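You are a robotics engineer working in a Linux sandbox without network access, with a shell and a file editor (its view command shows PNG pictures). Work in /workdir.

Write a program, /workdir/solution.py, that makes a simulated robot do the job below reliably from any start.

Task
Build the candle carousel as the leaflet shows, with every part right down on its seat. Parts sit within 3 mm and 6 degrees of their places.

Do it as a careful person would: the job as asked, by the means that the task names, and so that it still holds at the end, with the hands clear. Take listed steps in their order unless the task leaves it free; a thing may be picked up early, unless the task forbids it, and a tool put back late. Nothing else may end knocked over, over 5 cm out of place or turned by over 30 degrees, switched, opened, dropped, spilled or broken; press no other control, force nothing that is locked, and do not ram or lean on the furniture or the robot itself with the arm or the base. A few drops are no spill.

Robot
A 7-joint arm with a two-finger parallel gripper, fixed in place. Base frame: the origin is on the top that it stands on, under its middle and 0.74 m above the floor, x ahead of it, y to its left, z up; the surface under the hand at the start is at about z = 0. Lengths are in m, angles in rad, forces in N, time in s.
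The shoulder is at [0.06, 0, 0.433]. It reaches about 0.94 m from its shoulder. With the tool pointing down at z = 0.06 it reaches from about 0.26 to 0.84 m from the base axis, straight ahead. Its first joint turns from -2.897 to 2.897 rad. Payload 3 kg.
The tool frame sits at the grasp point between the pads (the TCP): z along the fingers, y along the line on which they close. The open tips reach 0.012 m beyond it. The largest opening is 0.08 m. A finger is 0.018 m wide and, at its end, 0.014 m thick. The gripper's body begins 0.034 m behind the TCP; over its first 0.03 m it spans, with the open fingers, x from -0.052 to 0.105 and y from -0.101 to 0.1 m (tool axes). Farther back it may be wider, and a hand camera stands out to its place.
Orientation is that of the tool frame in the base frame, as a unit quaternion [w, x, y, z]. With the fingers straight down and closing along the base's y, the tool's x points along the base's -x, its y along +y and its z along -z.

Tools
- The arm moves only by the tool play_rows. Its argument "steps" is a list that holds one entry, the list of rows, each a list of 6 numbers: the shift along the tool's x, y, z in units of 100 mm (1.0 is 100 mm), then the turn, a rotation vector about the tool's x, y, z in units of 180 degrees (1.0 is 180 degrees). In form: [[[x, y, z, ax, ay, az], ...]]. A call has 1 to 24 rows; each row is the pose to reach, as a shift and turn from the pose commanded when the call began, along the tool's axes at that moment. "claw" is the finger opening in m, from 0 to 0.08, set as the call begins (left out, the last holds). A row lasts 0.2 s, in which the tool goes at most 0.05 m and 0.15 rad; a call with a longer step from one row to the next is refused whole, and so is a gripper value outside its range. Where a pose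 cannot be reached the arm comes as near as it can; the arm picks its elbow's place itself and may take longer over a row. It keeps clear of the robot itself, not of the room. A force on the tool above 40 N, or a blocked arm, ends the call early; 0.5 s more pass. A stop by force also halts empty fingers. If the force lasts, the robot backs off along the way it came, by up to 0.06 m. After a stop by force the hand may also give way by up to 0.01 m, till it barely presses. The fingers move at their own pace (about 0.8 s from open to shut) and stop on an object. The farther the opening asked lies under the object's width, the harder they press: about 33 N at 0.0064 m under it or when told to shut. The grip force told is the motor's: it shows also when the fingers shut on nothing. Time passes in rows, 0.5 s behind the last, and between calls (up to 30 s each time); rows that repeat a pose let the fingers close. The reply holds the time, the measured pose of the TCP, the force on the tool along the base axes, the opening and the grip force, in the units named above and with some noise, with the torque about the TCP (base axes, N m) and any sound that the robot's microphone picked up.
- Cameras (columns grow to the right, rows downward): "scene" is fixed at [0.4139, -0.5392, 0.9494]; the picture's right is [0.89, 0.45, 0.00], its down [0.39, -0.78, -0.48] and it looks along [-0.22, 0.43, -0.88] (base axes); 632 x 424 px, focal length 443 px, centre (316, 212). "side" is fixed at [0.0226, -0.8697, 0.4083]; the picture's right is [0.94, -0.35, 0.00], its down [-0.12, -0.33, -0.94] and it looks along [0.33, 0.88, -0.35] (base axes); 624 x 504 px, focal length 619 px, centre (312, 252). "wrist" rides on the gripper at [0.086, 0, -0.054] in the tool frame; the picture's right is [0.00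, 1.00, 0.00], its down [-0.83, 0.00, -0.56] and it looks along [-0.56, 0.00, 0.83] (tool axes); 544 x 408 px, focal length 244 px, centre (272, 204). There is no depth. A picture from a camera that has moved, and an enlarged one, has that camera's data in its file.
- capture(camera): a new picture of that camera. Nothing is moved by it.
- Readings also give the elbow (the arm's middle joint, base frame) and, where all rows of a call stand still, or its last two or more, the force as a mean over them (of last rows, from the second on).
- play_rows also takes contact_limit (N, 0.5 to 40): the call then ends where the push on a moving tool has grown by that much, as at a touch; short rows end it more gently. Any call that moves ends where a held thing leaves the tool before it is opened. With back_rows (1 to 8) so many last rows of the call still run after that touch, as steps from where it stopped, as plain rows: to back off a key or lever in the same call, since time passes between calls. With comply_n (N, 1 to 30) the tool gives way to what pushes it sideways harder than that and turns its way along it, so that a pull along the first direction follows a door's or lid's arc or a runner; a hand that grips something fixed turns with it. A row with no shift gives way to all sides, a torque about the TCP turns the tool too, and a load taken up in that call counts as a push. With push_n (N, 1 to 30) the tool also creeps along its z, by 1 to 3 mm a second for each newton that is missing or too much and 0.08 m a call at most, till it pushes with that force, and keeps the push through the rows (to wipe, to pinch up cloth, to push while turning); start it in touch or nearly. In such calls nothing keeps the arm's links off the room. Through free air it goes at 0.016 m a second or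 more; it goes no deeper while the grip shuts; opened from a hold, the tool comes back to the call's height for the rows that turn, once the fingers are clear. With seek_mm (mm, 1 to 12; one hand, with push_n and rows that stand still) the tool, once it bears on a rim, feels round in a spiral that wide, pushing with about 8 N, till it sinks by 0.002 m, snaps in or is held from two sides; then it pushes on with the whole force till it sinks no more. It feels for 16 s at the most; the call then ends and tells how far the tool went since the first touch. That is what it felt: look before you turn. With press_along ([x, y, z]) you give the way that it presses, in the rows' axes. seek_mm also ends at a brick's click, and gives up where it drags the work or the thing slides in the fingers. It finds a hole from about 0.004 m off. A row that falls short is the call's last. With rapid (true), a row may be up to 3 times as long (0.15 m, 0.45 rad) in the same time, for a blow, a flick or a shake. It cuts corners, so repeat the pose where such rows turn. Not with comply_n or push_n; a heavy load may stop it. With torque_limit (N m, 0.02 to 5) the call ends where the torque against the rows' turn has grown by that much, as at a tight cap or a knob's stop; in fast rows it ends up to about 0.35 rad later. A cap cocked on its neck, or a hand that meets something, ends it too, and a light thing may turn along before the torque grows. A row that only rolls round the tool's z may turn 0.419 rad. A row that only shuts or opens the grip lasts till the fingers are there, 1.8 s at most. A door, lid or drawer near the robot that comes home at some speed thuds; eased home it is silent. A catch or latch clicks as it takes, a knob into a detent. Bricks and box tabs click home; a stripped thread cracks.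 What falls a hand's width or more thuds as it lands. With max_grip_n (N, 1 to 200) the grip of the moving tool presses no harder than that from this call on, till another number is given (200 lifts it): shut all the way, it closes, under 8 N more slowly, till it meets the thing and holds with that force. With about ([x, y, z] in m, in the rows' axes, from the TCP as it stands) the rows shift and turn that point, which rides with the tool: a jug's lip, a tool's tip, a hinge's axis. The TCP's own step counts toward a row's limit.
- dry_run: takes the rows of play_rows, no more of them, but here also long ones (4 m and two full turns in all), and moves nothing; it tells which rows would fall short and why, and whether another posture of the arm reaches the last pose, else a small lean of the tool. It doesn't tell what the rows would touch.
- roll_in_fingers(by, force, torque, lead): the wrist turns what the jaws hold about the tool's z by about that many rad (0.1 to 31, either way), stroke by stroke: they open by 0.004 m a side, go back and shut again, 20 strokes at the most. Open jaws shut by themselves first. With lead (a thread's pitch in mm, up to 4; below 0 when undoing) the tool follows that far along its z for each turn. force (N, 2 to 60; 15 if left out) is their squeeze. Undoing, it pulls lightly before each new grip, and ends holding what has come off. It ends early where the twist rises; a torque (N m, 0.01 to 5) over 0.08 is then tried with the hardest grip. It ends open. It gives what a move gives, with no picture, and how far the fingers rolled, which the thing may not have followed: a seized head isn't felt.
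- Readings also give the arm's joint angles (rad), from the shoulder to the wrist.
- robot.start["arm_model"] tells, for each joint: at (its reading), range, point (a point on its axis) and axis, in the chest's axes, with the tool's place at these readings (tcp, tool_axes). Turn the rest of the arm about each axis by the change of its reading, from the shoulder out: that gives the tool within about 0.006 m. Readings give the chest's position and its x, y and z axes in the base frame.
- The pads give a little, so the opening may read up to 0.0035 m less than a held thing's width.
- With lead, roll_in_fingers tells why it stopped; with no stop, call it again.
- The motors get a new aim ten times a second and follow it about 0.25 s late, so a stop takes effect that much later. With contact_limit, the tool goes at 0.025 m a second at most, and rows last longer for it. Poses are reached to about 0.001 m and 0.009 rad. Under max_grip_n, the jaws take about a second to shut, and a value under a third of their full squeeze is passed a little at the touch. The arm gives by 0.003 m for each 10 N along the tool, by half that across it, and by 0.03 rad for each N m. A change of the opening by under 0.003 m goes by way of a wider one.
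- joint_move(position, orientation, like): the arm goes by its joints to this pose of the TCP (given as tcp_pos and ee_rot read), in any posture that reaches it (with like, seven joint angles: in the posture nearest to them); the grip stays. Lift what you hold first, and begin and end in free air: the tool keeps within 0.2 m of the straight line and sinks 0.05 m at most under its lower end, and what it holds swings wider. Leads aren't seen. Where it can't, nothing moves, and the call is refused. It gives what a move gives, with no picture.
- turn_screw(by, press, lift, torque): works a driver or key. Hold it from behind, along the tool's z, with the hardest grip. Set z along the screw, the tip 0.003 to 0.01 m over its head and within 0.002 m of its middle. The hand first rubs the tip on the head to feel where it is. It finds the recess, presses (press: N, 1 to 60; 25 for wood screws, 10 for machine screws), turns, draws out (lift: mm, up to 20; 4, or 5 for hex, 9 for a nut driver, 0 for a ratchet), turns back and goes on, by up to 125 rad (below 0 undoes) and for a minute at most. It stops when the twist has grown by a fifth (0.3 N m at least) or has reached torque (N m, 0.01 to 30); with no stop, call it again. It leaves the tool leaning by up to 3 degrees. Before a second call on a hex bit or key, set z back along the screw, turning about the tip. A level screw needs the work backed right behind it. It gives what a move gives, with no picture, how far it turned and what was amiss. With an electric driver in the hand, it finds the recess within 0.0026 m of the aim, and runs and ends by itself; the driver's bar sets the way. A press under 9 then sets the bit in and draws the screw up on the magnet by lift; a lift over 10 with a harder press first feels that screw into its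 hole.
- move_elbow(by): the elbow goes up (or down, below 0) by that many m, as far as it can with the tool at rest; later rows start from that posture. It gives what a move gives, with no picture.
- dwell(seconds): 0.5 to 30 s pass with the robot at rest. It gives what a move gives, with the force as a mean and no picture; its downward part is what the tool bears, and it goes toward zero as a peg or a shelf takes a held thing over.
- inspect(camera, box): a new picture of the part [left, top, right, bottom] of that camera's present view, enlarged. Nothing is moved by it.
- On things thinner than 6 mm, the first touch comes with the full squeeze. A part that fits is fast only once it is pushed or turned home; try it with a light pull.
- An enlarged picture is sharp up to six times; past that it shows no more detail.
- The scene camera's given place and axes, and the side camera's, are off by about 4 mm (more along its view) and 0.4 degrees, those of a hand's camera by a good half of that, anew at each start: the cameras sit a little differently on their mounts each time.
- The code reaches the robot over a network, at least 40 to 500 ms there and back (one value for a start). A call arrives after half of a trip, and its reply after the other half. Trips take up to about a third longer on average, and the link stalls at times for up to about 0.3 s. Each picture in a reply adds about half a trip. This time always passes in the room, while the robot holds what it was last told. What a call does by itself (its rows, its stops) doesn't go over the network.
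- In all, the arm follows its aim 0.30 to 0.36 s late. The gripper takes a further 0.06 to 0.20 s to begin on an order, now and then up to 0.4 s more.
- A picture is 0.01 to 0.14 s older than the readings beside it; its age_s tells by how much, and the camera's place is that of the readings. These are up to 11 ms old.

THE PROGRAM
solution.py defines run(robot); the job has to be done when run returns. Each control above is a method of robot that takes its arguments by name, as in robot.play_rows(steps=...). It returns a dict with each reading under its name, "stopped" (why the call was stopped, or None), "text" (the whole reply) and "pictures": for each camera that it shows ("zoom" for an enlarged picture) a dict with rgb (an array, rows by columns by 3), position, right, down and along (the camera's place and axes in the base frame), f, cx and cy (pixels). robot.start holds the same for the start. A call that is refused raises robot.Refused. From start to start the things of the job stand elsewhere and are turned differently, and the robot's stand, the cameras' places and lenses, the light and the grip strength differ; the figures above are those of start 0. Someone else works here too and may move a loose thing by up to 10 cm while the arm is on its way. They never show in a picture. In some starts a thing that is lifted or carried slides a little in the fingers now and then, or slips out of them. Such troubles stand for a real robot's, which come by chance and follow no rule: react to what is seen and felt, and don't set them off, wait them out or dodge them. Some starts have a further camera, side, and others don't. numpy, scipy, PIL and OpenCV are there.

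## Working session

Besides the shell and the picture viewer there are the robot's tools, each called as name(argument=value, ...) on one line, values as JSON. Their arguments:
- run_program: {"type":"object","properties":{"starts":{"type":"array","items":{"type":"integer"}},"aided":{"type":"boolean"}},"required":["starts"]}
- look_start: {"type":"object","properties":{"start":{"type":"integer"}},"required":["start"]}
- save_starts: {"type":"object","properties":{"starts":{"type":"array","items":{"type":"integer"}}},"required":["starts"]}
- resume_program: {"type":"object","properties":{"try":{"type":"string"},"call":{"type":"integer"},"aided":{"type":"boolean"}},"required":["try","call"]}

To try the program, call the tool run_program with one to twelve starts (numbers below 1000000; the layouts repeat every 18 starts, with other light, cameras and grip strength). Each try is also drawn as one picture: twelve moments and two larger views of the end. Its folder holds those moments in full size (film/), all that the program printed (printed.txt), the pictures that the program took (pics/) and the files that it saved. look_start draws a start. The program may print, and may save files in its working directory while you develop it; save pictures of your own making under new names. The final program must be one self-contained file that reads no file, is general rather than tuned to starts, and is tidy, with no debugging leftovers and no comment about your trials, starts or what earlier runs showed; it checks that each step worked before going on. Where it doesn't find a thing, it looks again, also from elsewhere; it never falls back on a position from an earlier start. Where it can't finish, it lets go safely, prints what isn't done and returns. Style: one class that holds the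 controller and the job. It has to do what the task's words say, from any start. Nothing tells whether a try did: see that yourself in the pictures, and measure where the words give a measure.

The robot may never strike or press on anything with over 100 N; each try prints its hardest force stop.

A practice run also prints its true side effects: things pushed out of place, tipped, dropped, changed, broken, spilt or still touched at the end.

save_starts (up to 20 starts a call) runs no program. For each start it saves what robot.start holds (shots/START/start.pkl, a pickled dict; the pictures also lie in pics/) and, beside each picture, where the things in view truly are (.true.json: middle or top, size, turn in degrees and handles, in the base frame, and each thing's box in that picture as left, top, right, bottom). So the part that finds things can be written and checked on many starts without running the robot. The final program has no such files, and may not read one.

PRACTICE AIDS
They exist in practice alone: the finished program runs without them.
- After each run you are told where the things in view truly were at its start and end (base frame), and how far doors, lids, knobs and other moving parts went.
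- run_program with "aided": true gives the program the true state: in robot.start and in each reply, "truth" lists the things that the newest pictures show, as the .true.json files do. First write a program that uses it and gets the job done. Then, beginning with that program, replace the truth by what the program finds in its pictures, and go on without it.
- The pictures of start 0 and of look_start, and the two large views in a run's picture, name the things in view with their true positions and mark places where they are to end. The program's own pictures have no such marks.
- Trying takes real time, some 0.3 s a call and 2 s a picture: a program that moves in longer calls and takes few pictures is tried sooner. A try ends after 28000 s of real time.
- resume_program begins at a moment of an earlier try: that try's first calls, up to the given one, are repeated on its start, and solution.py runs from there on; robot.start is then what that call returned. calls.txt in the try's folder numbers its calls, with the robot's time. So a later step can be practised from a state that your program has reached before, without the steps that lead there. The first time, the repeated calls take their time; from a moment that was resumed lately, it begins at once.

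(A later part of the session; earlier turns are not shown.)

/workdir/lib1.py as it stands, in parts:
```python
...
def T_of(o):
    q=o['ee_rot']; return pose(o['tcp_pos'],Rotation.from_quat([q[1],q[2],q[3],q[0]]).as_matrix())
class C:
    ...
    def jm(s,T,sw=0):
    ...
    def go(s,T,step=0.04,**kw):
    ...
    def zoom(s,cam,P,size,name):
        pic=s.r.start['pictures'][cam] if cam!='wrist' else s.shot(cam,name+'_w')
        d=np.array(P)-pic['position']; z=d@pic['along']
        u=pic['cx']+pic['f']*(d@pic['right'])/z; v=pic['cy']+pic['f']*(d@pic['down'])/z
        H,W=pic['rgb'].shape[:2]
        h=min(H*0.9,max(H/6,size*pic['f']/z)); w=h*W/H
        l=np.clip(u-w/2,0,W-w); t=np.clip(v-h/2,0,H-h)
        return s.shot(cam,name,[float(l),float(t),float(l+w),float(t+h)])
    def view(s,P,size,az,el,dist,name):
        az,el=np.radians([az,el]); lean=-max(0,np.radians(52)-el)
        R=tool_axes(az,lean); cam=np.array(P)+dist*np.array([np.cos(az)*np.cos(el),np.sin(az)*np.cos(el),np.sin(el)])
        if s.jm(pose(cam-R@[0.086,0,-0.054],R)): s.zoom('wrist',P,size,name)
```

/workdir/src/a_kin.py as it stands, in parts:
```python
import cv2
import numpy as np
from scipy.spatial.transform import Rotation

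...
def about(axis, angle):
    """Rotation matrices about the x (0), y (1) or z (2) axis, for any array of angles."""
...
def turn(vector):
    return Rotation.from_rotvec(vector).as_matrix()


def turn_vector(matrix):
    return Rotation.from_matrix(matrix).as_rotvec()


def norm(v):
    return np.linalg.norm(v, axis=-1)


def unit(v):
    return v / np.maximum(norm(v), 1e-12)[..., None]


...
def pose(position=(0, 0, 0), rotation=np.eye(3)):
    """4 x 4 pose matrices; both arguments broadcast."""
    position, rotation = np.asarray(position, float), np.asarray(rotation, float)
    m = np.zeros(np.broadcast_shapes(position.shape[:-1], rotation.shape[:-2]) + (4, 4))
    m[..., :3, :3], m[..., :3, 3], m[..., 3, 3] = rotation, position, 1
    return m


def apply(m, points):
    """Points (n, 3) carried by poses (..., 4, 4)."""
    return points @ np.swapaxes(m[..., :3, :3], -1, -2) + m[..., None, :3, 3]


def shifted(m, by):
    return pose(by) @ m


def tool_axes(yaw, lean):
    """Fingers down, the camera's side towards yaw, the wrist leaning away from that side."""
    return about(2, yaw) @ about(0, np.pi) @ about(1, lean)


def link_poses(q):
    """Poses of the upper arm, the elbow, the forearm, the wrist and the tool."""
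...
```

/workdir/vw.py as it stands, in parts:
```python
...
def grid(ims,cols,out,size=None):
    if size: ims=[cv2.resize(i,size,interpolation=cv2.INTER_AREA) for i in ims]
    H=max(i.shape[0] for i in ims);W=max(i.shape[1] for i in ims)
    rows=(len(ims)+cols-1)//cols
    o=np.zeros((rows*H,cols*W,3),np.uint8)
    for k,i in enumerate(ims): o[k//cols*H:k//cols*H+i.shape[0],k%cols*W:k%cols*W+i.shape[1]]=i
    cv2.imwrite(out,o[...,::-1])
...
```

View /workdir/v/a.png

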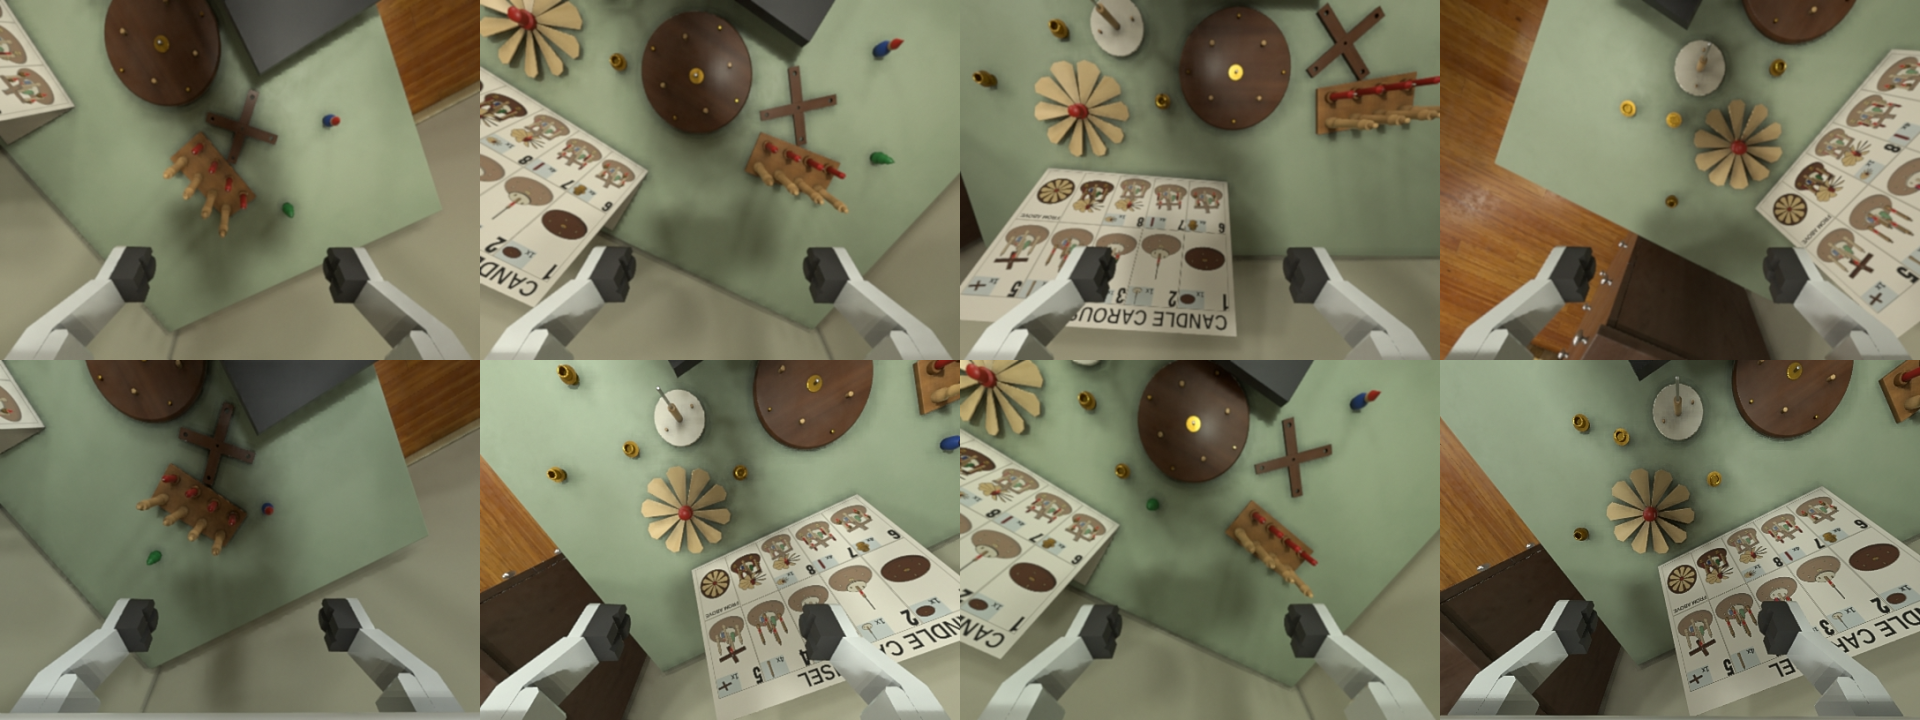

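```bash
cd /workdir; cat > /tmp/t.py <<'EOF'
import sys; sys.path.insert(0,'/workdir')
from vw import *
exec(open('src/a_kin.py').read()); exec(open('lib1.py').read())
import glob,os
def show(f):
        o=pickle.load(open(f,'rb')); p=list(o['pictures'].values())[0]
        Cm=pose(p['position'],np.c_[p['right'],p['down'],p['along']]); T=T_of(o['reading']); F=link_poses(np.array(o['reading']['joint angles']))[4]
        M=np.linalg.inv(T)@Cm
        print(f[-14:],(M[:3,3]*1e3).round(1),(turn_vector(M[:3,:3]@np.array([[0,1,0],[-.8269,0,-.5623],[-.5623,0,.8269]]))*1e3).round(1),'fk-tcp',((F-T)[:3,3]*1e3).round(1))
for n in 'base0_w base0 base1_w base1 base3_w base3 rack0_w pil_top candle shut_w shut gap20'.split(): show(f'runs/006_start17/{n}.pkl')
for n in 'cup_g fan_g tt_g tree_g gnome_g pillar_g cup_h fan_h pillar_h'.split(): show(f'runs/007_start0/{n}.pkl')
for s in range(18,24): show(f'runs/008_start{s}/fing.pkl')
EOF
python3 /tmp/t.py
```

```text
17/base0_w.pkl [ 86.3  -0.8 -55.3] [ 1.  -1.   0.5] fk-tcp [ 0.3 -0.9 -0.6]
rt17/base0.pkl [ 86.3  -0.8 -55.3] [ 1.  -1.1  0.4] fk-tcp [ 0.3 -0.9 -0.6]
17/base1_w.pkl [ 86.6   0.2 -55.6] [-0.5  1.5  1.5] fk-tcp [-0.3 -0.  -0.1]
rt17/base1.pkl [ 86.6   0.2 -55.6] [-0.5  1.5  1.7] fk-tcp [-0.3 -0.  -0.1]
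17/base3_w.pkl [ 84.8   0.9 -55.8] [ 0.8 -0.8  0.7] fk-tcp [0.4 0.2 0.8]
rt17/base3.pkl [ 84.8   0.9 -55.8] [ 1.  -0.7  1.1] fk-tcp [0.4 0.2 0.8]
17/rack0_w.pkl [ 87.   -0.8 -54.8] [ 1.1 -0.6 -0.1] fk-tcp [ 0.2 -0.6 -0.5]
17/pil_top.pkl [ 86.9  -0.8 -54.8] [ 1.1 -0.8 -0.5] fk-tcp [ 0.2 -0.6 -0.5]
t17/candle.pkl [ 86.9  -0.8 -54.8] [ 1.1 -0.9 -0.5] fk-tcp [ 0.2 -0.6 -0.5]
t17/shut_w.pkl [ 86.5  -0.4 -55.6] [-2.2  0.7 -2.2] fk-tcp [0.1 0.7 0.4]
art17/shut.pkl [ 86.5  -0.4 -55.6] [-2.2  0.7 -2.2] fk-tcp [0.1 0.7 0.4]
rt17/gap20.pkl [ 86.5  -0.4 -55.6] [-2.1  0.7 -2.1] fk-tcp [0.1 0.7 0.4]
art0/cup_g.pkl [ 84.8   0.2 -55.6] [-1.  -1.1 -0.1] fk-tcp [ 0.2  0.6 -0.2]
art0/fan_g.pkl [ 84.6  -0.  -55.5] [-0.6  0.3  0.2] fk-tcp [-0.6 -0.  -0.3]
tart0/tt_g.pkl [ 85.7   0.  -55.9] [-1.2 -1.4  0.5] fk-tcp [ 0.1 -0.2  0.1]
rt0/tree_g.pkl [ 86.2  -0.9 -55.6] [-0.   0.4  0.7] fk-tcp [ 0.4 -0.4  0. ]
t0/gnome_g.pkl [ 86.   -0.8 -55.4] [0.  0.2 1.8] fk-tcp [0.2 0.4 0.1]
0/pillar_g.pkl [ 84.8  -0.7 -55.5] [ 1.3 -0.   0.6] fk-tcp [-0.9 -0.2 -0.4]
art0/cup_h.pkl [ 84.8  -1.  -55.6] [-0.6 -1.4 -6.6] fk-tcp [ 0.7 -0.5  0.3]
art0/fan_h.pkl [ 84.6   0.2 -55.2] [ 0.7 -0.5  0.6] fk-tcp [ 0.5 -0.3  0.6]
0/pillar_h.pkl [ 84.2  -0.4 -55.3] [-0.3 -0.8  2.4] fk-tcp [0.3 0.1 0.2]
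art18/fing.pkl [ 85.6  -0.7 -55.7] [ 1.8  0.1 -0.8] fk-tcp [-0.  -0.2  0.1]
art19/fing.pkl [ 85.5   1.  -55.5] [-0.  -0.8  0.3] fk-tcp [-0.2 -0.1 -0.5]
art20/fing.pkl [ 85.4   0.5 -55.1] [ 0.2 -1.1 -0.3] fk-tcp [0.2 0.4 0.9]
art21/fing.pkl [ 85.5  -0.9 -56. ] [-1.3  1.8  0.2] fk-tcp [-0.2  0.3 -0.1]
art22/fing.pkl [ 85.7   0.9 -55.3] [ 2.  -2.8 -0.8] fk-tcp [-0.1  0.2  0.1]
art23/fing.pkl [ 85.2  -0.4 -55.4] [-2.5  0.9  0.8] fk-tcp [-0.3  0.2  0.1]
```

```bash
cd /workdir; sed -i 's/^import cv2$/from types import SimpleNamespace as Record\n\nimport cv2/; s/^from scipy.spatial.transform import Rotation/from scipy.spatial import ConvexHull\nfrom scipy.spatial.transform import Rotation/' src/a_kin.py
cat > src/b_solid.py <<'EOF'


# ---------------------------------------------------------------- shapes (drawn in mm)

def solid(corners):
    """A convex solid with its corners, its face planes and a sphere around it."""
    corners = np.asarray(corners, float) / 1000
    hull = ConvexHull(corners)
    corners = corners[hull.vertices]
    middle = (corners.min(0) + corners.max(0)) / 2
    return Record(corners=corners, planes=np.unique(hull.equations.round(7), axis=0),
                  middle=middle, radius=norm(corners - middle).max())


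def polar(radius, angle, height=0.0):
    return np.stack(np.broadcast_arrays(radius * np.cos(angle), radius * np.sin(angle), height), -1)


def turned(*profiles, at=(0, 0, 0)):
    """Solids of revolution, one for each convex profile of (radius, height) pairs."""
    angles = np.arange(64) * np.pi / 32
    return [solid(np.vstack([polar(r, angles, z) for r, z in profile]) + at) for profile in profiles]


def block(xs, ys, zs):
    return [(x, y, z) for x in xs for y in ys for z in zs]
EOF
cat > src/d_cam.py <<'EOF'


# ---------------------------------------------------------------- pictures

def make_view(picture):
    axes = np.c_[picture["right"], picture["down"], picture["along"]]
    told = pose(picture["position"], Rotation.from_matrix(axes).as_matrix())
    rgb = np.asarray(picture["rgb"], np.float32)
    return Record(rgb=rgb, told=told, pose=told, f=picture["f"], size=np.array(rgb.shape[1::-1]),
                  centre=np.array([picture["cx"], picture["cy"]]) - 0.5)


def project(view, points):
    """Pixels and depths of points."""
    local = (points - view.pose[:3, 3]) @ view.pose[:3, :3]
    depth = local[..., 2]
    return view.centre + view.f * local[..., :2] / np.maximum(depth, 1e-3)[..., None], depth


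def rays(view, pixels):
    """Directions through pixels, each one unit of depth long."""
    flat = (pixels - view.centre) / view.f
    return flat @ view.pose[:3, :2].T + view.pose[:3, 2]


def in_frame(view, pixels, border=0):
    return ((pixels >= border) & (pixels <= view.size - 1 - border)).all(-1)


def sample(image, pixels):
    """Interpolated values of an image at a two-dimensional array of pixels."""
    return cv2.remap(image, pixels.astype(np.float32), None, cv2.INTER_LINEAR)


def depth_of(view, pixels, solids, place):
    """The depth at which each pixel's ray first meets the solids (inf where it misses)."""
    eye = (view.pose[:3, 3] - place[:3, 3]) @ place[:3, :3]
    ways = rays(view, pixels) @ place[:3, :3]
    units, depth = unit(ways), np.full(len(pixels), np.inf)
    for s in solids:
        to = s.middle - eye
        near = np.flatnonzero(to @ to - (units @ to) ** 2 < s.radius ** 2)
        if len(near):
            slope = ways[near] @ s.planes[:, :3].T + 1e-12
            cut = -(s.planes[:, :3] @ eye + s.planes[:, 3]) / slope
            enter = np.where(slope < 0, cut, 0).max(1)
            leave = np.where(slope > 0, cut, np.inf).min(1)
            depth[near] = np.minimum(depth[near], np.where(enter < leave, enter, np.inf))
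    return depth


def outline(view, solids, place, spacing):
    """Points (in the solids' own frame) on their joint outline, and its outward normals."""
    points, normals = [np.zeros((0, 3))], [np.zeros((0, 2))]
    for s in solids:
        pixels, depth = project(view, apply(place, s.corners))
        if depth.min() < 0.01 or (pixels.max(0) < 0).any() or (pixels.min(0) > view.size).any():
            continue
        a = cv2.convexHull(pixels.astype(np.float32), returnPoints=False)[:, 0]
        b = np.roll(a, -1)
        sides = pixels[b] - pixels[a]
        ends = np.cumsum(norm(sides))
        along = np.arange(spacing / 2, ends[-1], spacing)
        k = np.searchsorted(ends, along)
        back = ((ends[k] - along) / norm(sides[k]))[:, None]
        points.append(s.corners[a[k]] * back + s.corners[b[k]] * (1 - back))
        normals.append(unit(sides[k])[:, ::-1] * [1, -1])
    points, normals = np.vstack(points), np.vstack(normals)
    pixels = project(view, apply(place, points))[0]
    keep = in_frame(view, pixels, 5)
    keep[keep] = np.isinf(depth_of(view, (pixels + normals)[keep], solids, place))
    return points[keep], normals[keep]
EOF
cat > geo.py <<'EOF'
from vw import *
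for f in ('src/a_kin.py','src/b_solid.py','src/d_cam.py','lib1.py'): exec(open(f).read())
from scipy.optimize import least_squares
MOUNT=pose([0.0857,0,-0.0554],Rotation.from_matrix(np.array([[0,1,0],[-.8269,0,-.5623],[-.5623,0,.8269]]).T).as_matrix())
def V(run,n,tcp=False):
    o=pickle.load(open(f'runs/{run}/{n}.pkl','rb')); v=make_view(list(o['pictures'].values())[0]); v.tool=T_of(o['reading']); v.gap=o['reading']['finger_gap']; v.name=n
    if tcp: v.told=v.pose=v.tool@MOUNT
    return v
def six(x): return pose(np.array(x[:3])/1e3,turn(np.array(x[3:6])/1e3))
def measure(v,bodies,R,occ=[],spacing=4):
    out=[]
    F=np.log(cv2.GaussianBlur(v.rgb,(0,0),0.7)+12)
    for bi,(sol,T) in enumerate(bodies):
        p,n=outline(v,sol,T,spacing); uv,d=project(v,apply(T,p)); ok=np.ones(len(p),bool)
        for bj,(s2,T2) in enumerate(list(bodies)+occ):
            if bj!=bi:
                for o in(-3,3): ok&=depth_of(v,uv+o*n,s2,T2)>d-0.001-6*d/v.f
        uv,n=uv[ok],n[ok]
        if not len(uv): out.append(uv); continue
        s=np.arange(-R-2,R+2.1,0.5); t=n[:,::-1]*[1,-1]
        pr=sum(sample(F,uv[:,None]+s[:,None]*n[:,None]+k*t[:,None]) for k in(-1,0,1))/3
        g=pr[:,2:]-pr[:,:-2]; l=g.mean(-1,keepdims=True); m=np.sqrt(((g-l)**2).sum(-1)+0.1*l[...,0]**2); s=s[1:-1]
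        k=(m*np.exp(-0.5*(s/R)**2))[:,3:-3].argmax(1)+3; i=np.arange(len(k))
        lin=np.exp(pr); ml=norm(lin[:,2:]-lin[:,:-2])
        w=k[:,None]+np.arange(-3,4); mm=ml[i[:,None],w]; mm=np.maximum(mm-0.4*mm.max(1,keepdims=True),0)
        off=(mm*s[w]).sum(1)/(mm.sum(1)+1e-9); good=m[i,k]>0.025
        out.append((uv+off[:,None]*n)[good])
    return out
def sdf(v,sol,T,uv):
    best=np.full(len(uv),1e3)
    for c in sol:
        px,d=project(v,apply(T,c.corners)); h=px[cv2.convexHull(px.astype(np.float32),returnPoints=False)[:,0]]
        e=np.roll(h,-1,0)-h; k=norm(e)>1e-2; n=unit(e[k])[:,::-1]*[1,-1]
        best=np.minimum(best,(uv@n.T-(h[k]*n).sum(1)).max(1))
    return best
_solid=solid
def fast(on):
    globals()['solid']=(lambda c:Record(corners=np.asarray(c,float)/1000)) if on else _solid
def bundle(views,build,par,sig,ranges=(12,5,2.5),occ=lambda v:[],spacing=4):
    names=list(par); sizes=[np.size(par[k]) for k in names]; x0=np.concatenate([np.ravel(par[k]) for k in names]).astype(float)
    sg=np.concatenate([np.broadcast_to(sig.get(k,1.0),np.shape(par[k])).ravel() for k in names])
    def un(x):
        o={};i=0
        for k,n in zip(names,sizes): o[k]=x[i:i+n].reshape(np.shape(par[k])); i+=n
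        return o
    x=x0.copy()
    for R in ranges:
        fast(False); B=build(un(x)); ms=[measure(v,b,R,occ(v),spacing) for v,b in zip(views,B)]; fast(True)
        def res(x,split=False):
            B=build(un(x)); r=[np.concatenate([sdf(v,s,T,u) for (s,T),u in zip(b,m) if len(u)]+[[]]) for v,b,m in zip(views,B,ms)]
            return r if split else np.concatenate(r)
        for it in range(3):
            r=res(x); J=np.stack([(res(x+0.01*e)-r)/0.01 for e in np.eye(len(x))],1); dx=0*x
            for k in range(8):
                w=1/(1+((r+J@dx)/(R/6))**2)**1.5/(R/2.5)**2
                dx=-np.linalg.solve(J.T@(J*w[:,None])+np.diag(sg**-2.),J.T@(w*r)+(x-x0)/sg**2)
            x=x+dx
    rs=res(x,True); fast(False); B=build(un(x))
    print('resid',[(v.name,len(r),round(float(np.median(abs(r))),2)) for v,r in zip(views,rs) if len(r)])
    ims=[]
    for v,b,m in zip(views,B,ms):
        im=np.clip(v.rgb*1.4,0,255).astype(np.uint8)
        for (s,T),u in zip(b,m):
            for a in project(v,apply(T,outline(v,s,T,3)[0]))[0]: im[int(round(a[1])),int(round(a[0]))]=(255,255,255)
        ims.append(im)
    return un(x),ims
EOF
cat > /tmp/t.py <<'EOF'
exec(open('geo.py').read())
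for tcp in (False,True):
    views=[V('006_start17',f'base{k}',tcp) for k in range(7)]
    def build(p):
        for v in views: v.pose=v.told@six(p['eye'])
        T=pose([p['at'][0]/1e3,p['at'][1]/1e3,0],about(2,p['at'][2]/100)); h=p['h']
        pg=lambda r,top,c,at:turned([(r,h),(r,top-c),(r-c,top)],at=at)
        b=[(turned([(p['R'][0],0),(p['R'][0],p['R'][1]),(p['R'][2],h)]),T)]
        b+=[(pg(*p['peg'][1:],polar(p['peg'][0],np.pi/4+k*np.pi/2)),T) for k in range(4)]
        b+=[(pg(*p['pin'][1:],polar(p['pin'][0],k*np.pi/2)),T) for k in range(4)]
        b+=[(turned([(p['w'][0],h),(p['w'][0],p['w'][1])]),T)]
        return [b]*len(views)
    p,ims=bundle(views,build,dict(eye=np.zeros(6),at=[259,393,-7],h=24.,R=[113,18,109],peg=[70,4,38,1.5],pin=[96,3,34,1],w=[15,25]),dict(eye=3,at=3,peg=[3,.5,1,.3],pin=[3,.5,1,.3]),(10,10,5,2.5))
    print(p)
    if not tcp: grid(ims[:6],3,'v/a.png')
EOF
time python3 /tmp/t.py
```

```text
resid [('base0', 342, 0.24), ('base1', 348, 0.21), ('base2', 344, 0.28), ('base3', 349, 0.24), ('base4', 289, 0.28), ('base5', 371, 0.36), ('base6', 375, 0.31)]
{'eye': array([ 3.575 , -1.9861, -4.178 , -1.7481, -3.2431,  0.9278]), 'at': array([257.7387, 392.2675,  -7.7711]), 'h': array(23.703), 'R': array([112.5469,  15.4003, 108.5872]), 'peg': array([67.9884,  3.863 , 37.8699,  1.5123]), 'pin': array([98.9796,  2.8693, 34.0013,  0.9996]), 'w': array([13.808 , 25.8087])}
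resid [('base0', 345, 0.52), ('base1', 347, 0.26), ('base2', 342, 0.65), ('base3', 349, 0.31), ('base4', 290, 0.32), ('base5', 367, 0.33), ('base6', 368, 0.31)]
{'eye': array([ 2.9333, -0.754 , -4.0996,  1.1134, -1.0446, -1.7974]), 'at': array([258.6689, 393.141 ,  -7.3576]), 'h': array(24.1285), 'R': array([112.6427,  15.1856, 108.3596]), 'peg': array([67.8432,  3.8761, 38.2949,  1.4742]), 'pin': array([98.7455,  2.8614, 34.2117,  0.9809]), 'w': array([13.817 , 26.1166])}
real	0m5.824s
user	0m7.325s
sys	0m0.186s
```

```bash
cd /workdir; cat src/a_kin.py lib1.py - > solution.py <<'EOF'
def run(robot):
    c=C(robot); c.rep=lambda *a:None
    up=lambda:c.go(shifted(c.T,[0,0,0.33-c.T[2,3]]))
    if robot.start['tcp_pos'][0]<0.1:
        for k,(az,el,d) in enumerate([(180,60,0.3),(178,25,0.3),(200,25,0.3),(200,45,0.3)]):
            c.view([0.34,0.66,0.07],0.2,az,el,d,f'rack{k}')
            c.zoom('wrist',[0.362,0.634,0.11],0.08,f'pil_top{k}');c.zoom('wrist',[0.358,0.584,0.045],0.08,f'pil_bot{k}');c.zoom('wrist',[0.306,0.588,0.05],0.09,f'candle{k}')
        for k,(az,el,d) in enumerate([(215,30,0.22),(250,40,0.25),(215,70,0.3)]): c.view([0.235,0.782,0.03],0.08,az,el,d,f'tree{k}')
        c.view([0.34,0.66,0.07],0.26,260,75,0.33,'rack4')
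        for k,(az,el,d) in enumerate([(280,75,0.25),(180,60,0.2),(180,40,0.25)]): c.view([0.466,0.414,0.015],0.05,az,el,d,f'cup{k}')
        up()
        for k,(az,el,d) in enumerate([(180,70,0.3),(270,70,0.3),(350,70,0.3),(350,40,0.25)]): c.view([0.259,0.393,0.025],0.22,az,el,d,f'base{k}')
        for k in range(9): c.zoom('wrist',np.array([0.259,0.393,0])+polar([0.099,0.068][k%2]*(k<8),k*np.pi/4-0.075,0.03),0.03,f'peg{k}')
    else:
        up(); c.jm(pose([0.12,0.42,0.3],tool_axes(3.3,0)))
        for k,(az,el,d) in enumerate([(170,70,0.25),(165,45,0.2),(165,28,0.2)]): c.view([0.191,0.353,0.03],0.08,az,el,d,f'gnome{k}')
        up(); c.jm(pose([0.38,0.2,0.35],tool_axes(3.3,0))); c.jm(pose([0.35,-0.3,0.3],tool_axes(3.0,0)))
        for k,(az,el,d) in enumerate([(170,75,0.3),(210,50,0.25),(230,30,0.3),(280,60,0.25)]): 
            c.view([0.345,-0.34,0.03],0.22,az,el,d,f'fan{k}'); c.zoom('wrist',[0.345,-0.34,0.03],0.08,f'hub{k}')
        for k,(az,el,d) in enumerate([(290,55,0.33),(270,40,0.3),(250,25,0.3),(330,35,0.3)]): 
            c.view([0.163,-0.23,0.07],0.24,az,el,d,f'tt{k}'); c.zoom('wrist',[0.163,-0.23,0.02],0.1,f'disc{k}')
        T=pose([0.3,-0.35,0.25],tool_axes(2.5,0)); c.jm(T)
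        M=None
        for d in [(0,0,0),(0,0,0),(0,0,-50),(0,0,-50),(.3,0,-50),(.6,0,-50),(.9,0,-50),(1.2,0,-50),(.9,0,-50),(.6,0,-50),(.6,.5,-50),(.6,.5,-55),(.6,.5,-60),(.6,.5,-70),(.6,.5,-90),(.6,.5,-80)]:
            c.go(shifted(T,np.array(d)/1e3),step=0.01)
            p=robot.capture(camera='wrist')['pictures']['wrist']; K=pose(p['position'],np.c_[p['right'],p['down'],p['along']])
            if M is None: M=np.linalg.inv(K)@T
            E=K@M
            print(d,((E-c.T)[:3,3]*1e3).round(1),(turn_vector(E[:3,:3]@T[:3,:3].T)*1e3).round(1),((T_of(c.last)-c.T)[:3,3]*1e3).round(1))
EOF
```

```text
(no output)
```

run_program(starts=[35,19], aided=true)

```text
start 35: the program crashed; ended at 41 s after 70 calls; force stops 0; side effects: none; picture: runs/009_start35/film.png
truly, at the start (base frame, m): carousel base middle [0.259, 0.393, 0.02], turned -94.0 degrees; turntable middle [0.186, 0.164, 0.088], turned -89.0 degrees; fir tree middle [0.235, 0.782, 0.031], turned -51.0 degrees; gnome middle [0.436, 0.669, 0.032], turned 77.0 degrees; turned pillar middle [0.37, 0.734, 0.077], turned -95.0 degrees; candle cup middle [0.245, -0.149, 0.015], turned -131.0 degrees; thin candle middle [0.318, 0.738, 0.048], turned -95.0 degrees; turned pillar middle [0.366, 0.684, 0.077], turned -95.0 degrees; candle cup middle [0.34, -0.112, 0.015], turned 15.0 degrees; thin candle middle [0.314, 0.688, 0.048], turned -95.0 degrees; turned pillar middle [0.362, 0.634, 0.077], turned -95.0 degrees; candle cup middle [0.218, 0.059, 0.015], turned -16.0 degrees; thin candle middle [0.31, 0.638, 0.048], turned -95.0 degrees; turned pillar middle [0.358, 0.584, 0.077], turned -95.0 degrees; candle cup middle [0.466, 0.414, 0.015], turned 64.0 degrees; thin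 candle middle [0.306, 0.588, 0.048], turned -95.0 degrees
truly, at the end (base frame, m): carousel base middle [0.259, 0.393, 0.02], turned -94.0 degrees; turntable middle [0.186, 0.164, 0.088], turned -89.0 degrees; fir tree middle [0.235, 0.782, 0.031], turned -51.0 degrees; gnome middle [0.436, 0.669, 0.032], turned 77.0 degrees; turned pillar middle [0.37, 0.734, 0.077], turned -95.0 degrees; candle cup middle [0.245, -0.149, 0.015], turned -131.0 degrees; thin candle middle [0.318, 0.738, 0.048], turned -95.0 degrees; turned pillar middle [0.366, 0.684, 0.077], turned -95.0 degrees; candle cup middle [0.34, -0.112, 0.015], turned 15.0 degrees; thin candle middle [0.314, 0.688, 0.048], turned -95.0 degrees; turned pillar middle [0.362, 0.634, 0.077], turned -95.0 degrees; candle cup middle [0.218, 0.059, 0.015], turned -16.0 degrees; thin candle middle [0.31, 0.638, 0.048], turned -95.0 degrees; turned pillar middle [0.358, 0.584, 0.077], turned -95.0 degrees; candle cup middle [0.466, 0.414, 0.015], turned 64.0 degrees; thin candle middle [0.306, 0.588, 0.048], turned -95.0 degrees
Traceback (most recent call last):
  File "solution.py", line 182, in run
    for k in range(9): c.zoom('wrist',np.array([0.259,0.393,0])+polar([0.099,0.068][k%2]*(k<8),k*np.pi/4-0.075,0.03),0.03,f'peg{k}')
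                                                                ^^^^^
NameError: name 'polar' is not defined

start 19: the program ran to its end; ended at 87 s after 87 calls; force stops 0; side effects: none; picture: runs/009_start19/film.png
truly, at the start (base frame, m): carousel base middle [0.254, -0.014, 0.02], turned -93.0 degrees; turntable middle [0.163, -0.23, 0.088], turned -56.0 degrees; fir tree middle [0.481, 0.321, 0.031], turned -58.0 degrees; gnome middle [0.191, 0.353, 0.032], turned -57.0 degrees; turned pillar middle [0.314, 0.353, 0.077], turned -64.0 degrees; candle cup middle [0.362, -0.562, 0.015], turned -171.0 degrees; thin candle middle [0.267, 0.33, 0.048], turned -64.0 degrees; turned pillar middle [0.336, 0.308, 0.077], turned -64.0 degrees; candle cup middle [0.181, -0.39, 0.015], turned 61.0 degrees; thin candle middle [0.289, 0.285, 0.048], turned -64.0 degrees; turned pillar middle [0.358, 0.263, 0.077], turned -64.0 degrees; candle cup middle [0.337, -0.495, 0.015], turned -5.0 degrees; thin candle middle [0.312, 0.24, 0.048], turned -64.0 degrees; turned pillar middle [0.38, 0.218, 0.077], turned -64.0 degrees; candle cup middle [0.413, -0.145, 0.015], turned -142.0 degrees; thin candle middle [0.334, 0.195, 0.048], turned -64.0 degrees
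truly, at the end (base frame, m): carousel base middle [0.254, -0.014, 0.02], turned -93.0 degrees; turntable middle [0.163, -0.23, 0.088], turned -56.0 degrees; fir tree middle [0.481, 0.321, 0.031], turned -58.0 degrees; gnome middle [0.191, 0.353, 0.032], turned -57.0 degrees; turned pillar middle [0.314, 0.353, 0.077], turned -64.0 degrees; candle cup middle [0.362, -0.562, 0.015], turned -171.0 degrees; thin candle middle [0.267, 0.33, 0.048], turned -64.0 degrees; turned pillar middle [0.336, 0.308, 0.077], turned -64.0 degrees; candle cup middle [0.181, -0.39, 0.015], turned 61.0 degrees; thin candle middle [0.289, 0.285, 0.048], turned -64.0 degrees; turned pillar middle [0.358, 0.263, 0.077], turned -64.0 degrees; candle cup middle [0.337, -0.495, 0.015], turned -5.0 degrees; thin candle middle [0.312, 0.24, 0.048], turned -64.0 degrees; turned pillar middle [0.38, 0.218, 0.077], turned -64.0 degrees; candle cup middle [0.413, -0.145, 0.015], turned -142.0 degrees; thin candle middle [0.334, 0.195, 0.048], turned -64.0 degrees
(0, 0, 0) [ 0. -0.  0.] [-0. -0.  0.] [-0.3  0.5 -0.5]
(0, 0, 0) [ 0. -0.  0.] [-0. -0.  0.] [-0.3  0.5 -0.5]
(0, 0, -50) [ 0.  -0.3  0.6] [0.3 0.  0.4] [-0.4 -0.3  0.3]
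(0, 0, -50) [ 0.  -0.3  0.7] [ 0.1 -0.1  0.3] [-0.5 -0.2  0.4]
(0.3, 0, -50) [-0.3 -0.3  0.7] [ 0.1 -0.1  0.3] [-0.8 -0.2  0.4]
(0.6, 0, -50) [ 0.5 -0.9  0.7] [-0.1  0.2  0.5] [ 0.1 -0.4  0.1]
(0.9, 0, -50) [ 0.1 -0.9  0.7] [-0.   0.1  0.3] [-0.2 -0.4  0.1]
(1.2, 0, -50) [-0.2 -0.9  0.7] [-0.   0.2  0.4] [-0.5 -0.3  0.1]
(0.9, 0, -50) [ 0.1 -0.9  0.7] [-0.   0.2  0.4] [-0.2 -0.3  0.1]
(0.6, 0, -50) [ 0.4 -0.9  0.7] [-0.   0.2  0.4] [ 0.1 -0.3  0.1]
(0.6, 0.5, -50) [ 0.6 -0.2  0.7] [-0.2 -0.   0.2] [0.3 0.2 0.1]
(0.6, 0.5, -55) [ 0.9 -0.3  0.3] [-0.2 -0.2 -0.2] [ 0.5 -0.1  0. ]
(0.6, 0.5, -60) [ 0.8 -0.5  0.1] [-0.  -0.1 -0.3] [ 0.6  0.2 -0.7]
(0.6, 0.5, -70) [-0.1 -0.1  0.1] [ 0.1  0.1 -0.2] [-0.5  0.1 -0.3]
(0.6, 0.5, -90) [-0.1 -0.1  0.5] [-0.   0.1  0.2] [-0.5  0.   0. ]
(0.6, 0.5, -80) [ 0.5 -0.3  0.6] [-0.2  0.2  0.1] [0.1 0.2 0.1]
```

```bash
cd /workdir; cat >> geo.py <<'EOF'
import os
def VV(run,pre): return [V(run,f'{p}{k}') for p in pre.split() for k in range(9) if os.path.exists(f'runs/{run}/{p}{k}.pkl')]
def segs(pr,at=(0,0,0)):
    pr=np.asarray(pr); return turned(*[pr[i:i+2] for i in range(len(pr)-1) if pr[i+1,1]-pr[i,1]>0.02 or True and False],at=at)
def hand(v):
    o=[]
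    for s in(1,-1):
        g=v.gap*500
        o+=[_solid(block((-11,11),(s*(g-1),s*(g+17)),(-8,14))),_solid(block((-11,11),(s*(g+5),s*(g+18)),(-3,))+block((-13,13),(s*(g+8),s*(g+29)),(-22,-40)))]
    o.append(_solid(block((-22,22),(-100,100),(-32,-60))))
    return [(o,v.pose@np.linalg.inv(MOUNT))]
def at(p,z=0): return pose([p[0]/1e3,p[1]/1e3,z/1e3],about(2,p[2]/100 if len(p)>2 else 0))
def pp(p): print({k:np.round(v,2).tolist() for k,v in p.items()})
EOF
cat > /tmp/t.py <<'EOF'
exec(open('geo.py').read())
r='009_start35'
vb=VV(r,'base');vt=VV(r,'tree');vc=VV(r,'cup');vr=VV(r,'rack pil_top pil_bot candle')
def base(p):
        T=at(p['at']); h=24
        pg=lambda r,top,c,at:turned([(r,h),(r,top-c),(r-c,top)],at=at)
        b=[(turned([(p['R'][0],0),(p['R'][0],p['R'][1]),(p['R'][2],h)]),T)]
        b+=[(pg(*p['peg'][1:],polar(p['peg'][0],np.pi/4+k*np.pi/2)),T) for k in range(4)]
        b+=[(pg(*p['pin'][1:],polar(p['pin'][0],k*np.pi/2)),T) for k in range(4)]
        return b+[(turned([(p['w'][0],h),(p['w'][0],p['w'][1])]),T)]
def build(p):
    for v in vb+vt+vc+vr: v.pose=v.told@six(p['eye'])
    t=p['tree'];c=p['cup']
    tree=turned([(t[0],0),(t[0],t[1])],[(t[2],t[1]),(t[3],t[4])],[(t[5],t[4]),(t[6],t[7])],[(t[8],t[7]),(t[9],62)])
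    cup=turned([(c[0],0),(c[0],c[1]),(c[2],c[3])],[(c[2],c[3]),(c[4],c[5]-0.8),(c[4],c[5])],[(c[6],c[5]-2),(c[6],c[7])])
    return [base(p)]*len(vb)+[[(tree,at(p['tp']))]]*len(vt)+[[(cup,at(p['cp']))]]*len(vc)
p,ims=bundle(vb+vt+vc,build,dict(eye=np.zeros(6),at=[259,393,-7.6],R=[113,16,109],peg=[68,4,38,1.5],pin=[99,3,34,1],w=[14,25.5],tp=[235,782],cp=[466,414],tree=[12,12.5,14.5,7.5,28,12,5.5,43,8.5,0.3],cup=[12,2,7,11,16,16.3,10,30]),dict(eye=3,tree=0.3,cup=0.3),(25,25,12,5,2.5),hand,6)
pp(p)
def build2(p):
    T=at(p['at']); s=p['s']; b=[]
    pil=segs(np.r_[[[p['pil'][0,0],0]],p['pil']])+turned([(p['ten'][0],110),(p['ten'][0],p['ten'][1]-1.5),(p['ten'][0]-1.5,p['ten'][1])]); can=turned([(p['can'][0],10),(p['can'][0],p['can'][1]),(p['can'][2],p['can'][3])])
    for k in range(4): b+=[(pil,T@at([(k-1.5)*s[0],s[1]],12)),(can,T@at([(k-1.5)*s[0],-s[1]],12))]
    q=p['plate']; b.append(([solid(block((-q[0],q[0]),q[1:3],(0,12)))],T))
    return [b]*len(vr)
p,ims2=bundle(vr,build2,dict(at=[338,661,-165.2],s=[50,26],plate=[100,-47,47],pil=[(11,15),(7.5,22),(7.8,27),(9,32),(7.8,37),(8.3,66),(8,96),(9.3,101),(8,107),(8,115)],ten=[4,129],can=[7,66,1.5,72]),dict(plate=4,pil=[0.2,0.7],can=[.2,.5,.3,.3]),(12,12,5,2.5),hand,6)
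pp(p)
grid([ims[i] for i in(3,4,8,9)]+[ims2[i] for i in (1,4,6,10)],4,'v/a.png',(480,360))
EOF
time python3 /tmp/t.py
```

```text
resid [('base0', 240, 0.29), ('base1', 239, 0.23), ('base2', 240, 0.17), ('base3', 244, 0.65), ('tree0', 126, 0.24), ('tree1', 118, 0.13), ('tree2', 85, 0.18), ('cup0', 104, 0.15), ('cup1', 126, 0.18), ('cup2', 107, 0.16)]
{'eye': [-0.73, 1.15, -2.01, -4.95, 0.71, -1.59], 'at': [259.12, 394.07, -7.42], 'R': [112.76, 15.31, 108.63], 'peg': [68.01, 3.88, 37.82, 1.59], 'pin': [99.25, 2.72, 34.01, 0.98], 'w': [13.69, 25.86], 'tp': [235.44, 782.8], 'cp': [467.08, 415.0], 'tree': [11.82, 13.1, 14.45, 7.62, 28.2, 11.95, 5.1, 43.22, 8.47, 0.15], 'cup': [11.99, 1.97, 7.0, 11.0, 15.93, 16.07, 9.97, 29.89]}
resid [('rack0', 616, 0.25), ('rack1', 655, 0.3), ('rack2', 658, 0.28), ('rack3', 655, 0.27), ('rack4', 406, 0.32), ('pil_top0', 373, 0.57), ('pil_top1', 288, 0.46), ('pil_top2', 307, 0.48), ('pil_top3', 327, 0.56), ('pil_bot0', 403, 0.57), ('pil_bot1', 383, 0.53), ('pil_bot2', 305, 0.35), ('pil_bot3', 348, 0.7), ('candle0', 355, 0.44), ('candle1', 308, 0.63), ('candle2', 410, 0.44), ('candle3', 406, 0.65)]
{'at': [338.56, 662.12, -165.05], 's': [50.0, 26.0], 'plate': [99.66, -47.27, 47.68], 'pil': [[10.87, 16.53], [7.57, 21.67], [8.02, 26.54], [9.33, 32.81], [8.07, 37.19], [8.04, 66.0], [8.02, 95.2], [9.33, 100.34], [7.83, 106.56], [7.83, 115.45]], 'ten': [3.82, 129.37], 'can': [6.87, 66.37, 1.89, 72.37]}
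real	0m22.018s
user	0m24.772s
sys	0m0.223s
```

View /workdir/v/a.png

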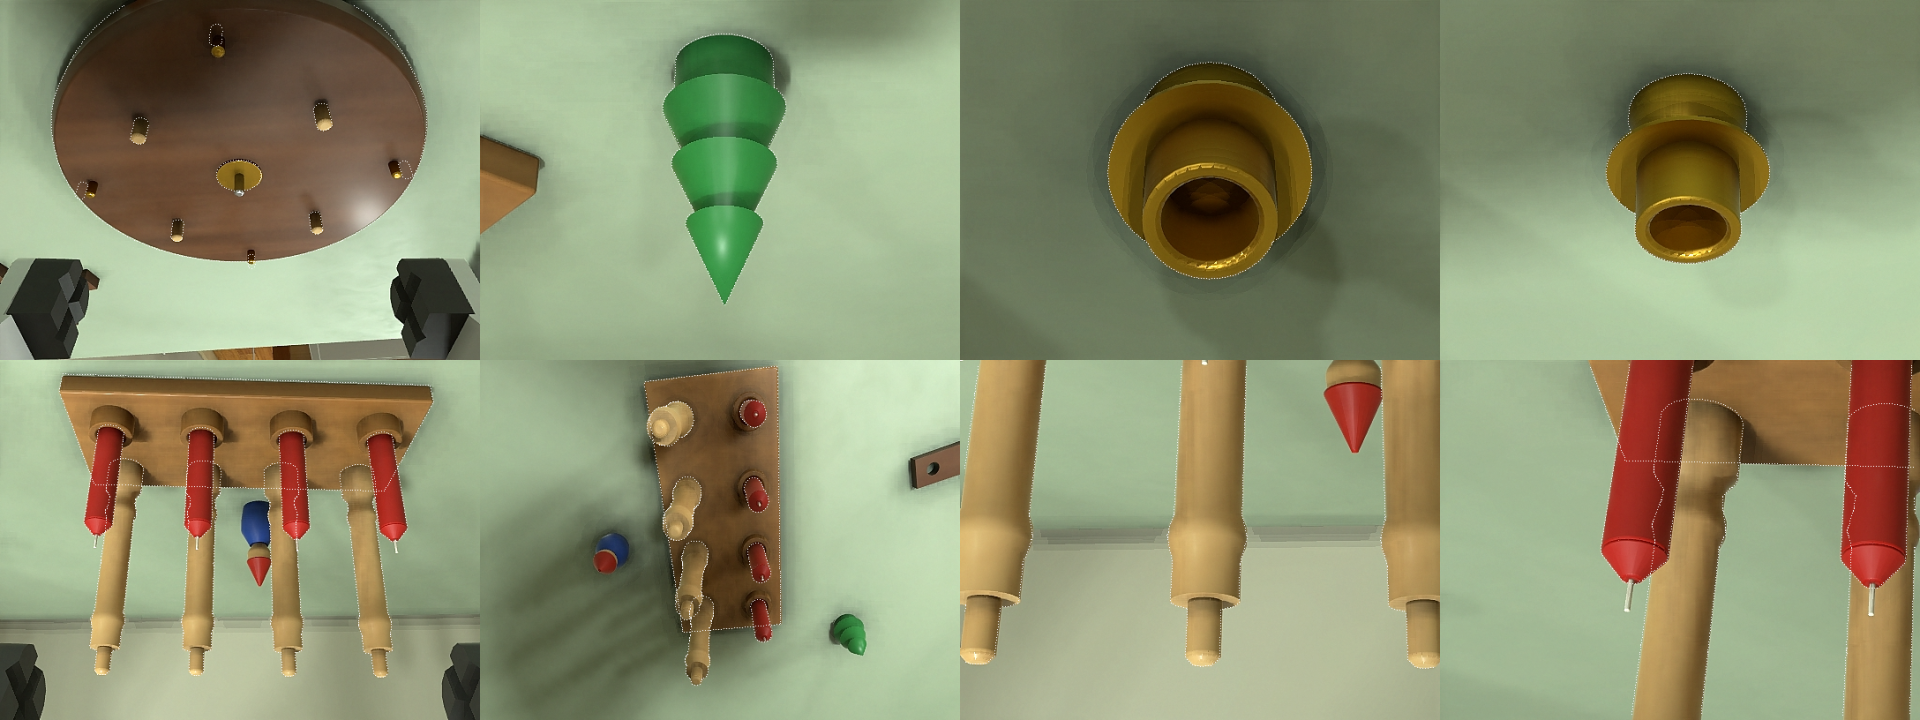

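```bash
cd /workdir; cat > /tmp/t.py <<'EOF'
exec(open('geo.py').read())
def base(p):
        T=at(p['at']); h=p['h']
        pg=lambda r,top,c,at:turned([(r,h),(r,top-c),(r-c,top)],at=at)
        b=[(turned([(p['R'][3],0),(p['R'][0],p['R'][4]),(p['R'][0],p['R'][1]),(p['R'][2],h)]),T)]
        b+=[(pg(*p['peg'][1:],polar(p['peg'][0],np.pi/4+k*np.pi/2)),T) for k in range(4)]
        b+=[(pg(*p['pin'][1:],polar(p['pin'][0],k*np.pi/2)),T) for k in range(4)]
        return b+[(turned([(p['w'][0],h),(p['w'][0],p['w'][1])]),T),(pg(*p['ax'],(0,0,0)),T)]
BP=dict(eye=np.zeros(6),h=24,R=[113,15.3,108.6,111,2],peg=[68,3.9,38,1.5],pin=[93.5,3,34,1],w=[13.8,25.8],ax=[3,39,1])
out=[]
for r,a in(('009_start35',[259,394,-7.5]),('006_start17',[258,392.3,-7.6])):
    vb=VV(r,'base'); vx=VV(r,'cross')
    def build(p):
        for v in vb+vx: v.pose=v.told@six(p['eye'])
        return [base(p)]*len(vb)
    p,ims=bundle(vb,build,dict(BP,at=a),dict(eye=3,h=.1,ax=.2,pin=[2,.3,.5,.2]),(12,12,5,2.5),hand,4); pp(p); out.append(ims[3])
def blob(v,f,z):
    m=f(*np.moveaxis(v.rgb,-1,0)); n,l,st,ce=cv2.connectedComponentsWithStats(m.astype(np.uint8)); k=1+st[1:,4].argmax()
    uv=np.argwhere(l==k)[:,::-1]; d=rays(v,uv); t=(z-v.pose[2,3])/d[:,2]; return v.pose[:3,3]+d*t[:,None],t**3
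X,w=blob(vx[0],lambda r,g,b:r>1.25*g,0.008); c=np.average(X,0,w); Z=(X-c)@[1,1j,0]; a=np.angle((Z**4*w).sum())/4
def build(p):
    T=at(p['at']); L,W=p['s']; return [[([solid(block((-L,L),(-W,W),(0,11))),solid(block((-W,W),(-L,L),(0,11)))],T)]+[(turned([(p['h'][1+(k==4)],11),(p['h'][1+(k==4)],11.05)],at=polar(p['h'][0]*(k<4),k*np.pi/2)),T) for k in range(5)]]*len(vx)
p,ims=bundle(vx[:2],build,dict(at=[c[0]*1e3,c[1]*1e3,a*100],s=[81,11],h=[68,4.8,3.3]),dict(at=3),(15,15,5,2.5),hand); pp(p); out[1]=ims[0]
r='009_start19'; vg=VV(r,'gnome'); vt=VV(r,'tt disc'); vf=VV(r,'fan hub')
X,w=blob(vf[0],lambda r,g,b:r>2.2*g,0.04); c=np.average(X,0,w)*1e3
def build(p):
    for v in vg+vt+vf: v.pose=v.told@six(p['eye'])
    g=p['body'];h=p['hat'];t=p['tt'];T=at(p['tp']);k=p['knob']
    gn=[(turned(np.r_[[[p['g0'],0]],g]),at(p['gp'])),(turned([(h[0],h[1]),(h[2],h[3]),(0.3,64)]),at(p['gp']))]
    pg=lambda r,top,c,at:turned([(r,t[2]),(r,top-c),(r-c,top)],at=at)
    tt=[(turned([(t[0]-1,t[1]),(t[0],t[1]+1),(t[0],t[2]-1),(t[0]-1,t[2])]),T),(pg(*p['sleeve'],(0,0,0)),T),(pg(*p['shaft'],(0,0,0)),T)]+[(pg(*p['peg'][i][2:],list(p['peg'][i][:2])+[0]),T) for i in(0,1)]
    f=[(turned([(k[0],22),(k[0],k[1]),(k[2],k[3])],[(k[2],k[3]),(k[2],k[4]),(k[5],k[6]),(0.5,k[7])]),at(p['fp']))]
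    return [gn]*len(vg)+[tt]*len(vt)+[f]*len(vf)
p,ims=bundle(vg+vt+vf,build,dict(eye=np.zeros(6),gp=[191,353],g0=12,body=[(13.5,12),(13,22),(7,35)],hat=[9,43.5,5,54],tp=[163,-230,-97.7],tt=[50,10,16],sleeve=[7,92,1],shaft=[2.5,175,1],peg=[[33,0,3,27,1],[-33,0,3,27,1]],fp=c[:2],knob=[16,30,12,33,50,9,53,54]),dict(eye=3,fp=3,peg=[2,2,.3,.5,.2],sleeve=[.3,3,.3],shaft=.2,body=2,hat=2),(25,25,12,5,2.5),hand,6)
pp(p)
grid(out+[ims[i] for i in(1,2,4,9,-2,-1)],4,'v/a.png',(480,360))
EOF
time python3 /tmp/t.py
```

```text
resid [('base0', 395, 0.32), ('base1', 396, 0.19), ('base2', 395, 0.15), ('base3', 401, 0.19)]
{'eye': [-0.37, 2.06, -3.17, -3.38, -1.37, 1.43], 'h': 23.98, 'R': [113.25, 15.21, 109.2, 111.0, 2.32], 'peg': [68.22, 3.88, 38.29, 1.39], 'pin': [93.28, 2.92, 33.83, 1.03], 'w': [13.65, 26.41], 'ax': [2.93, 39.01, 0.99], 'at': [259.15, 394.08, -7.79]}
resid [('base0', 379, 0.33), ('base1', 378, 0.21), ('base2', 374, 0.23), ('base3', 383, 0.21), ('base4', 313, 0.27), ('base5', 406, 0.33), ('base6', 414, 0.23)]
{'eye': [3.57, -1.57, -4.63, -1.27, -3.35, 1.28], 'h': 24.0, 'R': [112.87, 14.74, 108.71, 111.0, 2.76], 'peg': [68.01, 3.86, 38.16, 1.34], 'pin': [92.96, 2.75, 33.68, 1.05], 'w': [13.79, 26.33], 'ax': [2.92, 39.01, 0.99], 'at': [257.75, 392.3, -7.8]}
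resid [('cross0', 367, 0.15), ('cross1', 398, 0.17)]
{'at': [99.87, 640.74, 14.76], 's': [81.06, 10.9], 'h': [68.17, 4.61, 3.38]}
resid [('gnome0', 106, 0.25), ('gnome1', 122, 0.41), ('gnome2', 132, 0.61), ('tt0', 134, 0.26), ('tt1', 161, 0.22), ('tt2', 168, 0.22), ('tt3', 159, 0.16), ('disc0', 296, 0.32), ('disc1', 298, 0.61), ('disc2', 284, 0.22), ('disc3', 294, 0.15), ('fan0', 34, 0.21), ('fan1', 37, 0.74), ('fan2', 38, 0.55), ('fan3', 36, 0.28), ('hub0', 91, 0.33), ('hub1', 90, 0.68), ('hub2', 84, 0.46), ('hub3', 96, 0.62)]
{'eye': [0.82, 1.59, -1.26, -1.85, 0.65, 1.56], 'gp': [190.54, 354.02], 'g0': 11.68, 'body': [[13.45, 11.44], [13.43, 21.43], [6.48, 34.62]], 'hat': [9.25, 46.36, 5.88, 54.92], 'tp': [162.1, -229.12, -97.56], 'tt': [49.91, 12.15, 19.16], 'sleeve': [6.84, 93.75, 1.0], 'shaft': [2.58, 175.01, 1.0], 'peg': [[32.95, -0.13, 2.9, 27.19, 0.97], [-32.95, 0.13, 2.87, 27.0, 1.0]], 'fp': [349.06, -349.26], 'knob': [15.92, 30.01, 11.9, 33.0, 50.37, 8.89, 53.01, 54.0]}
real	0m9.464s
user	0m13.575s
sys	0m0.208s
```

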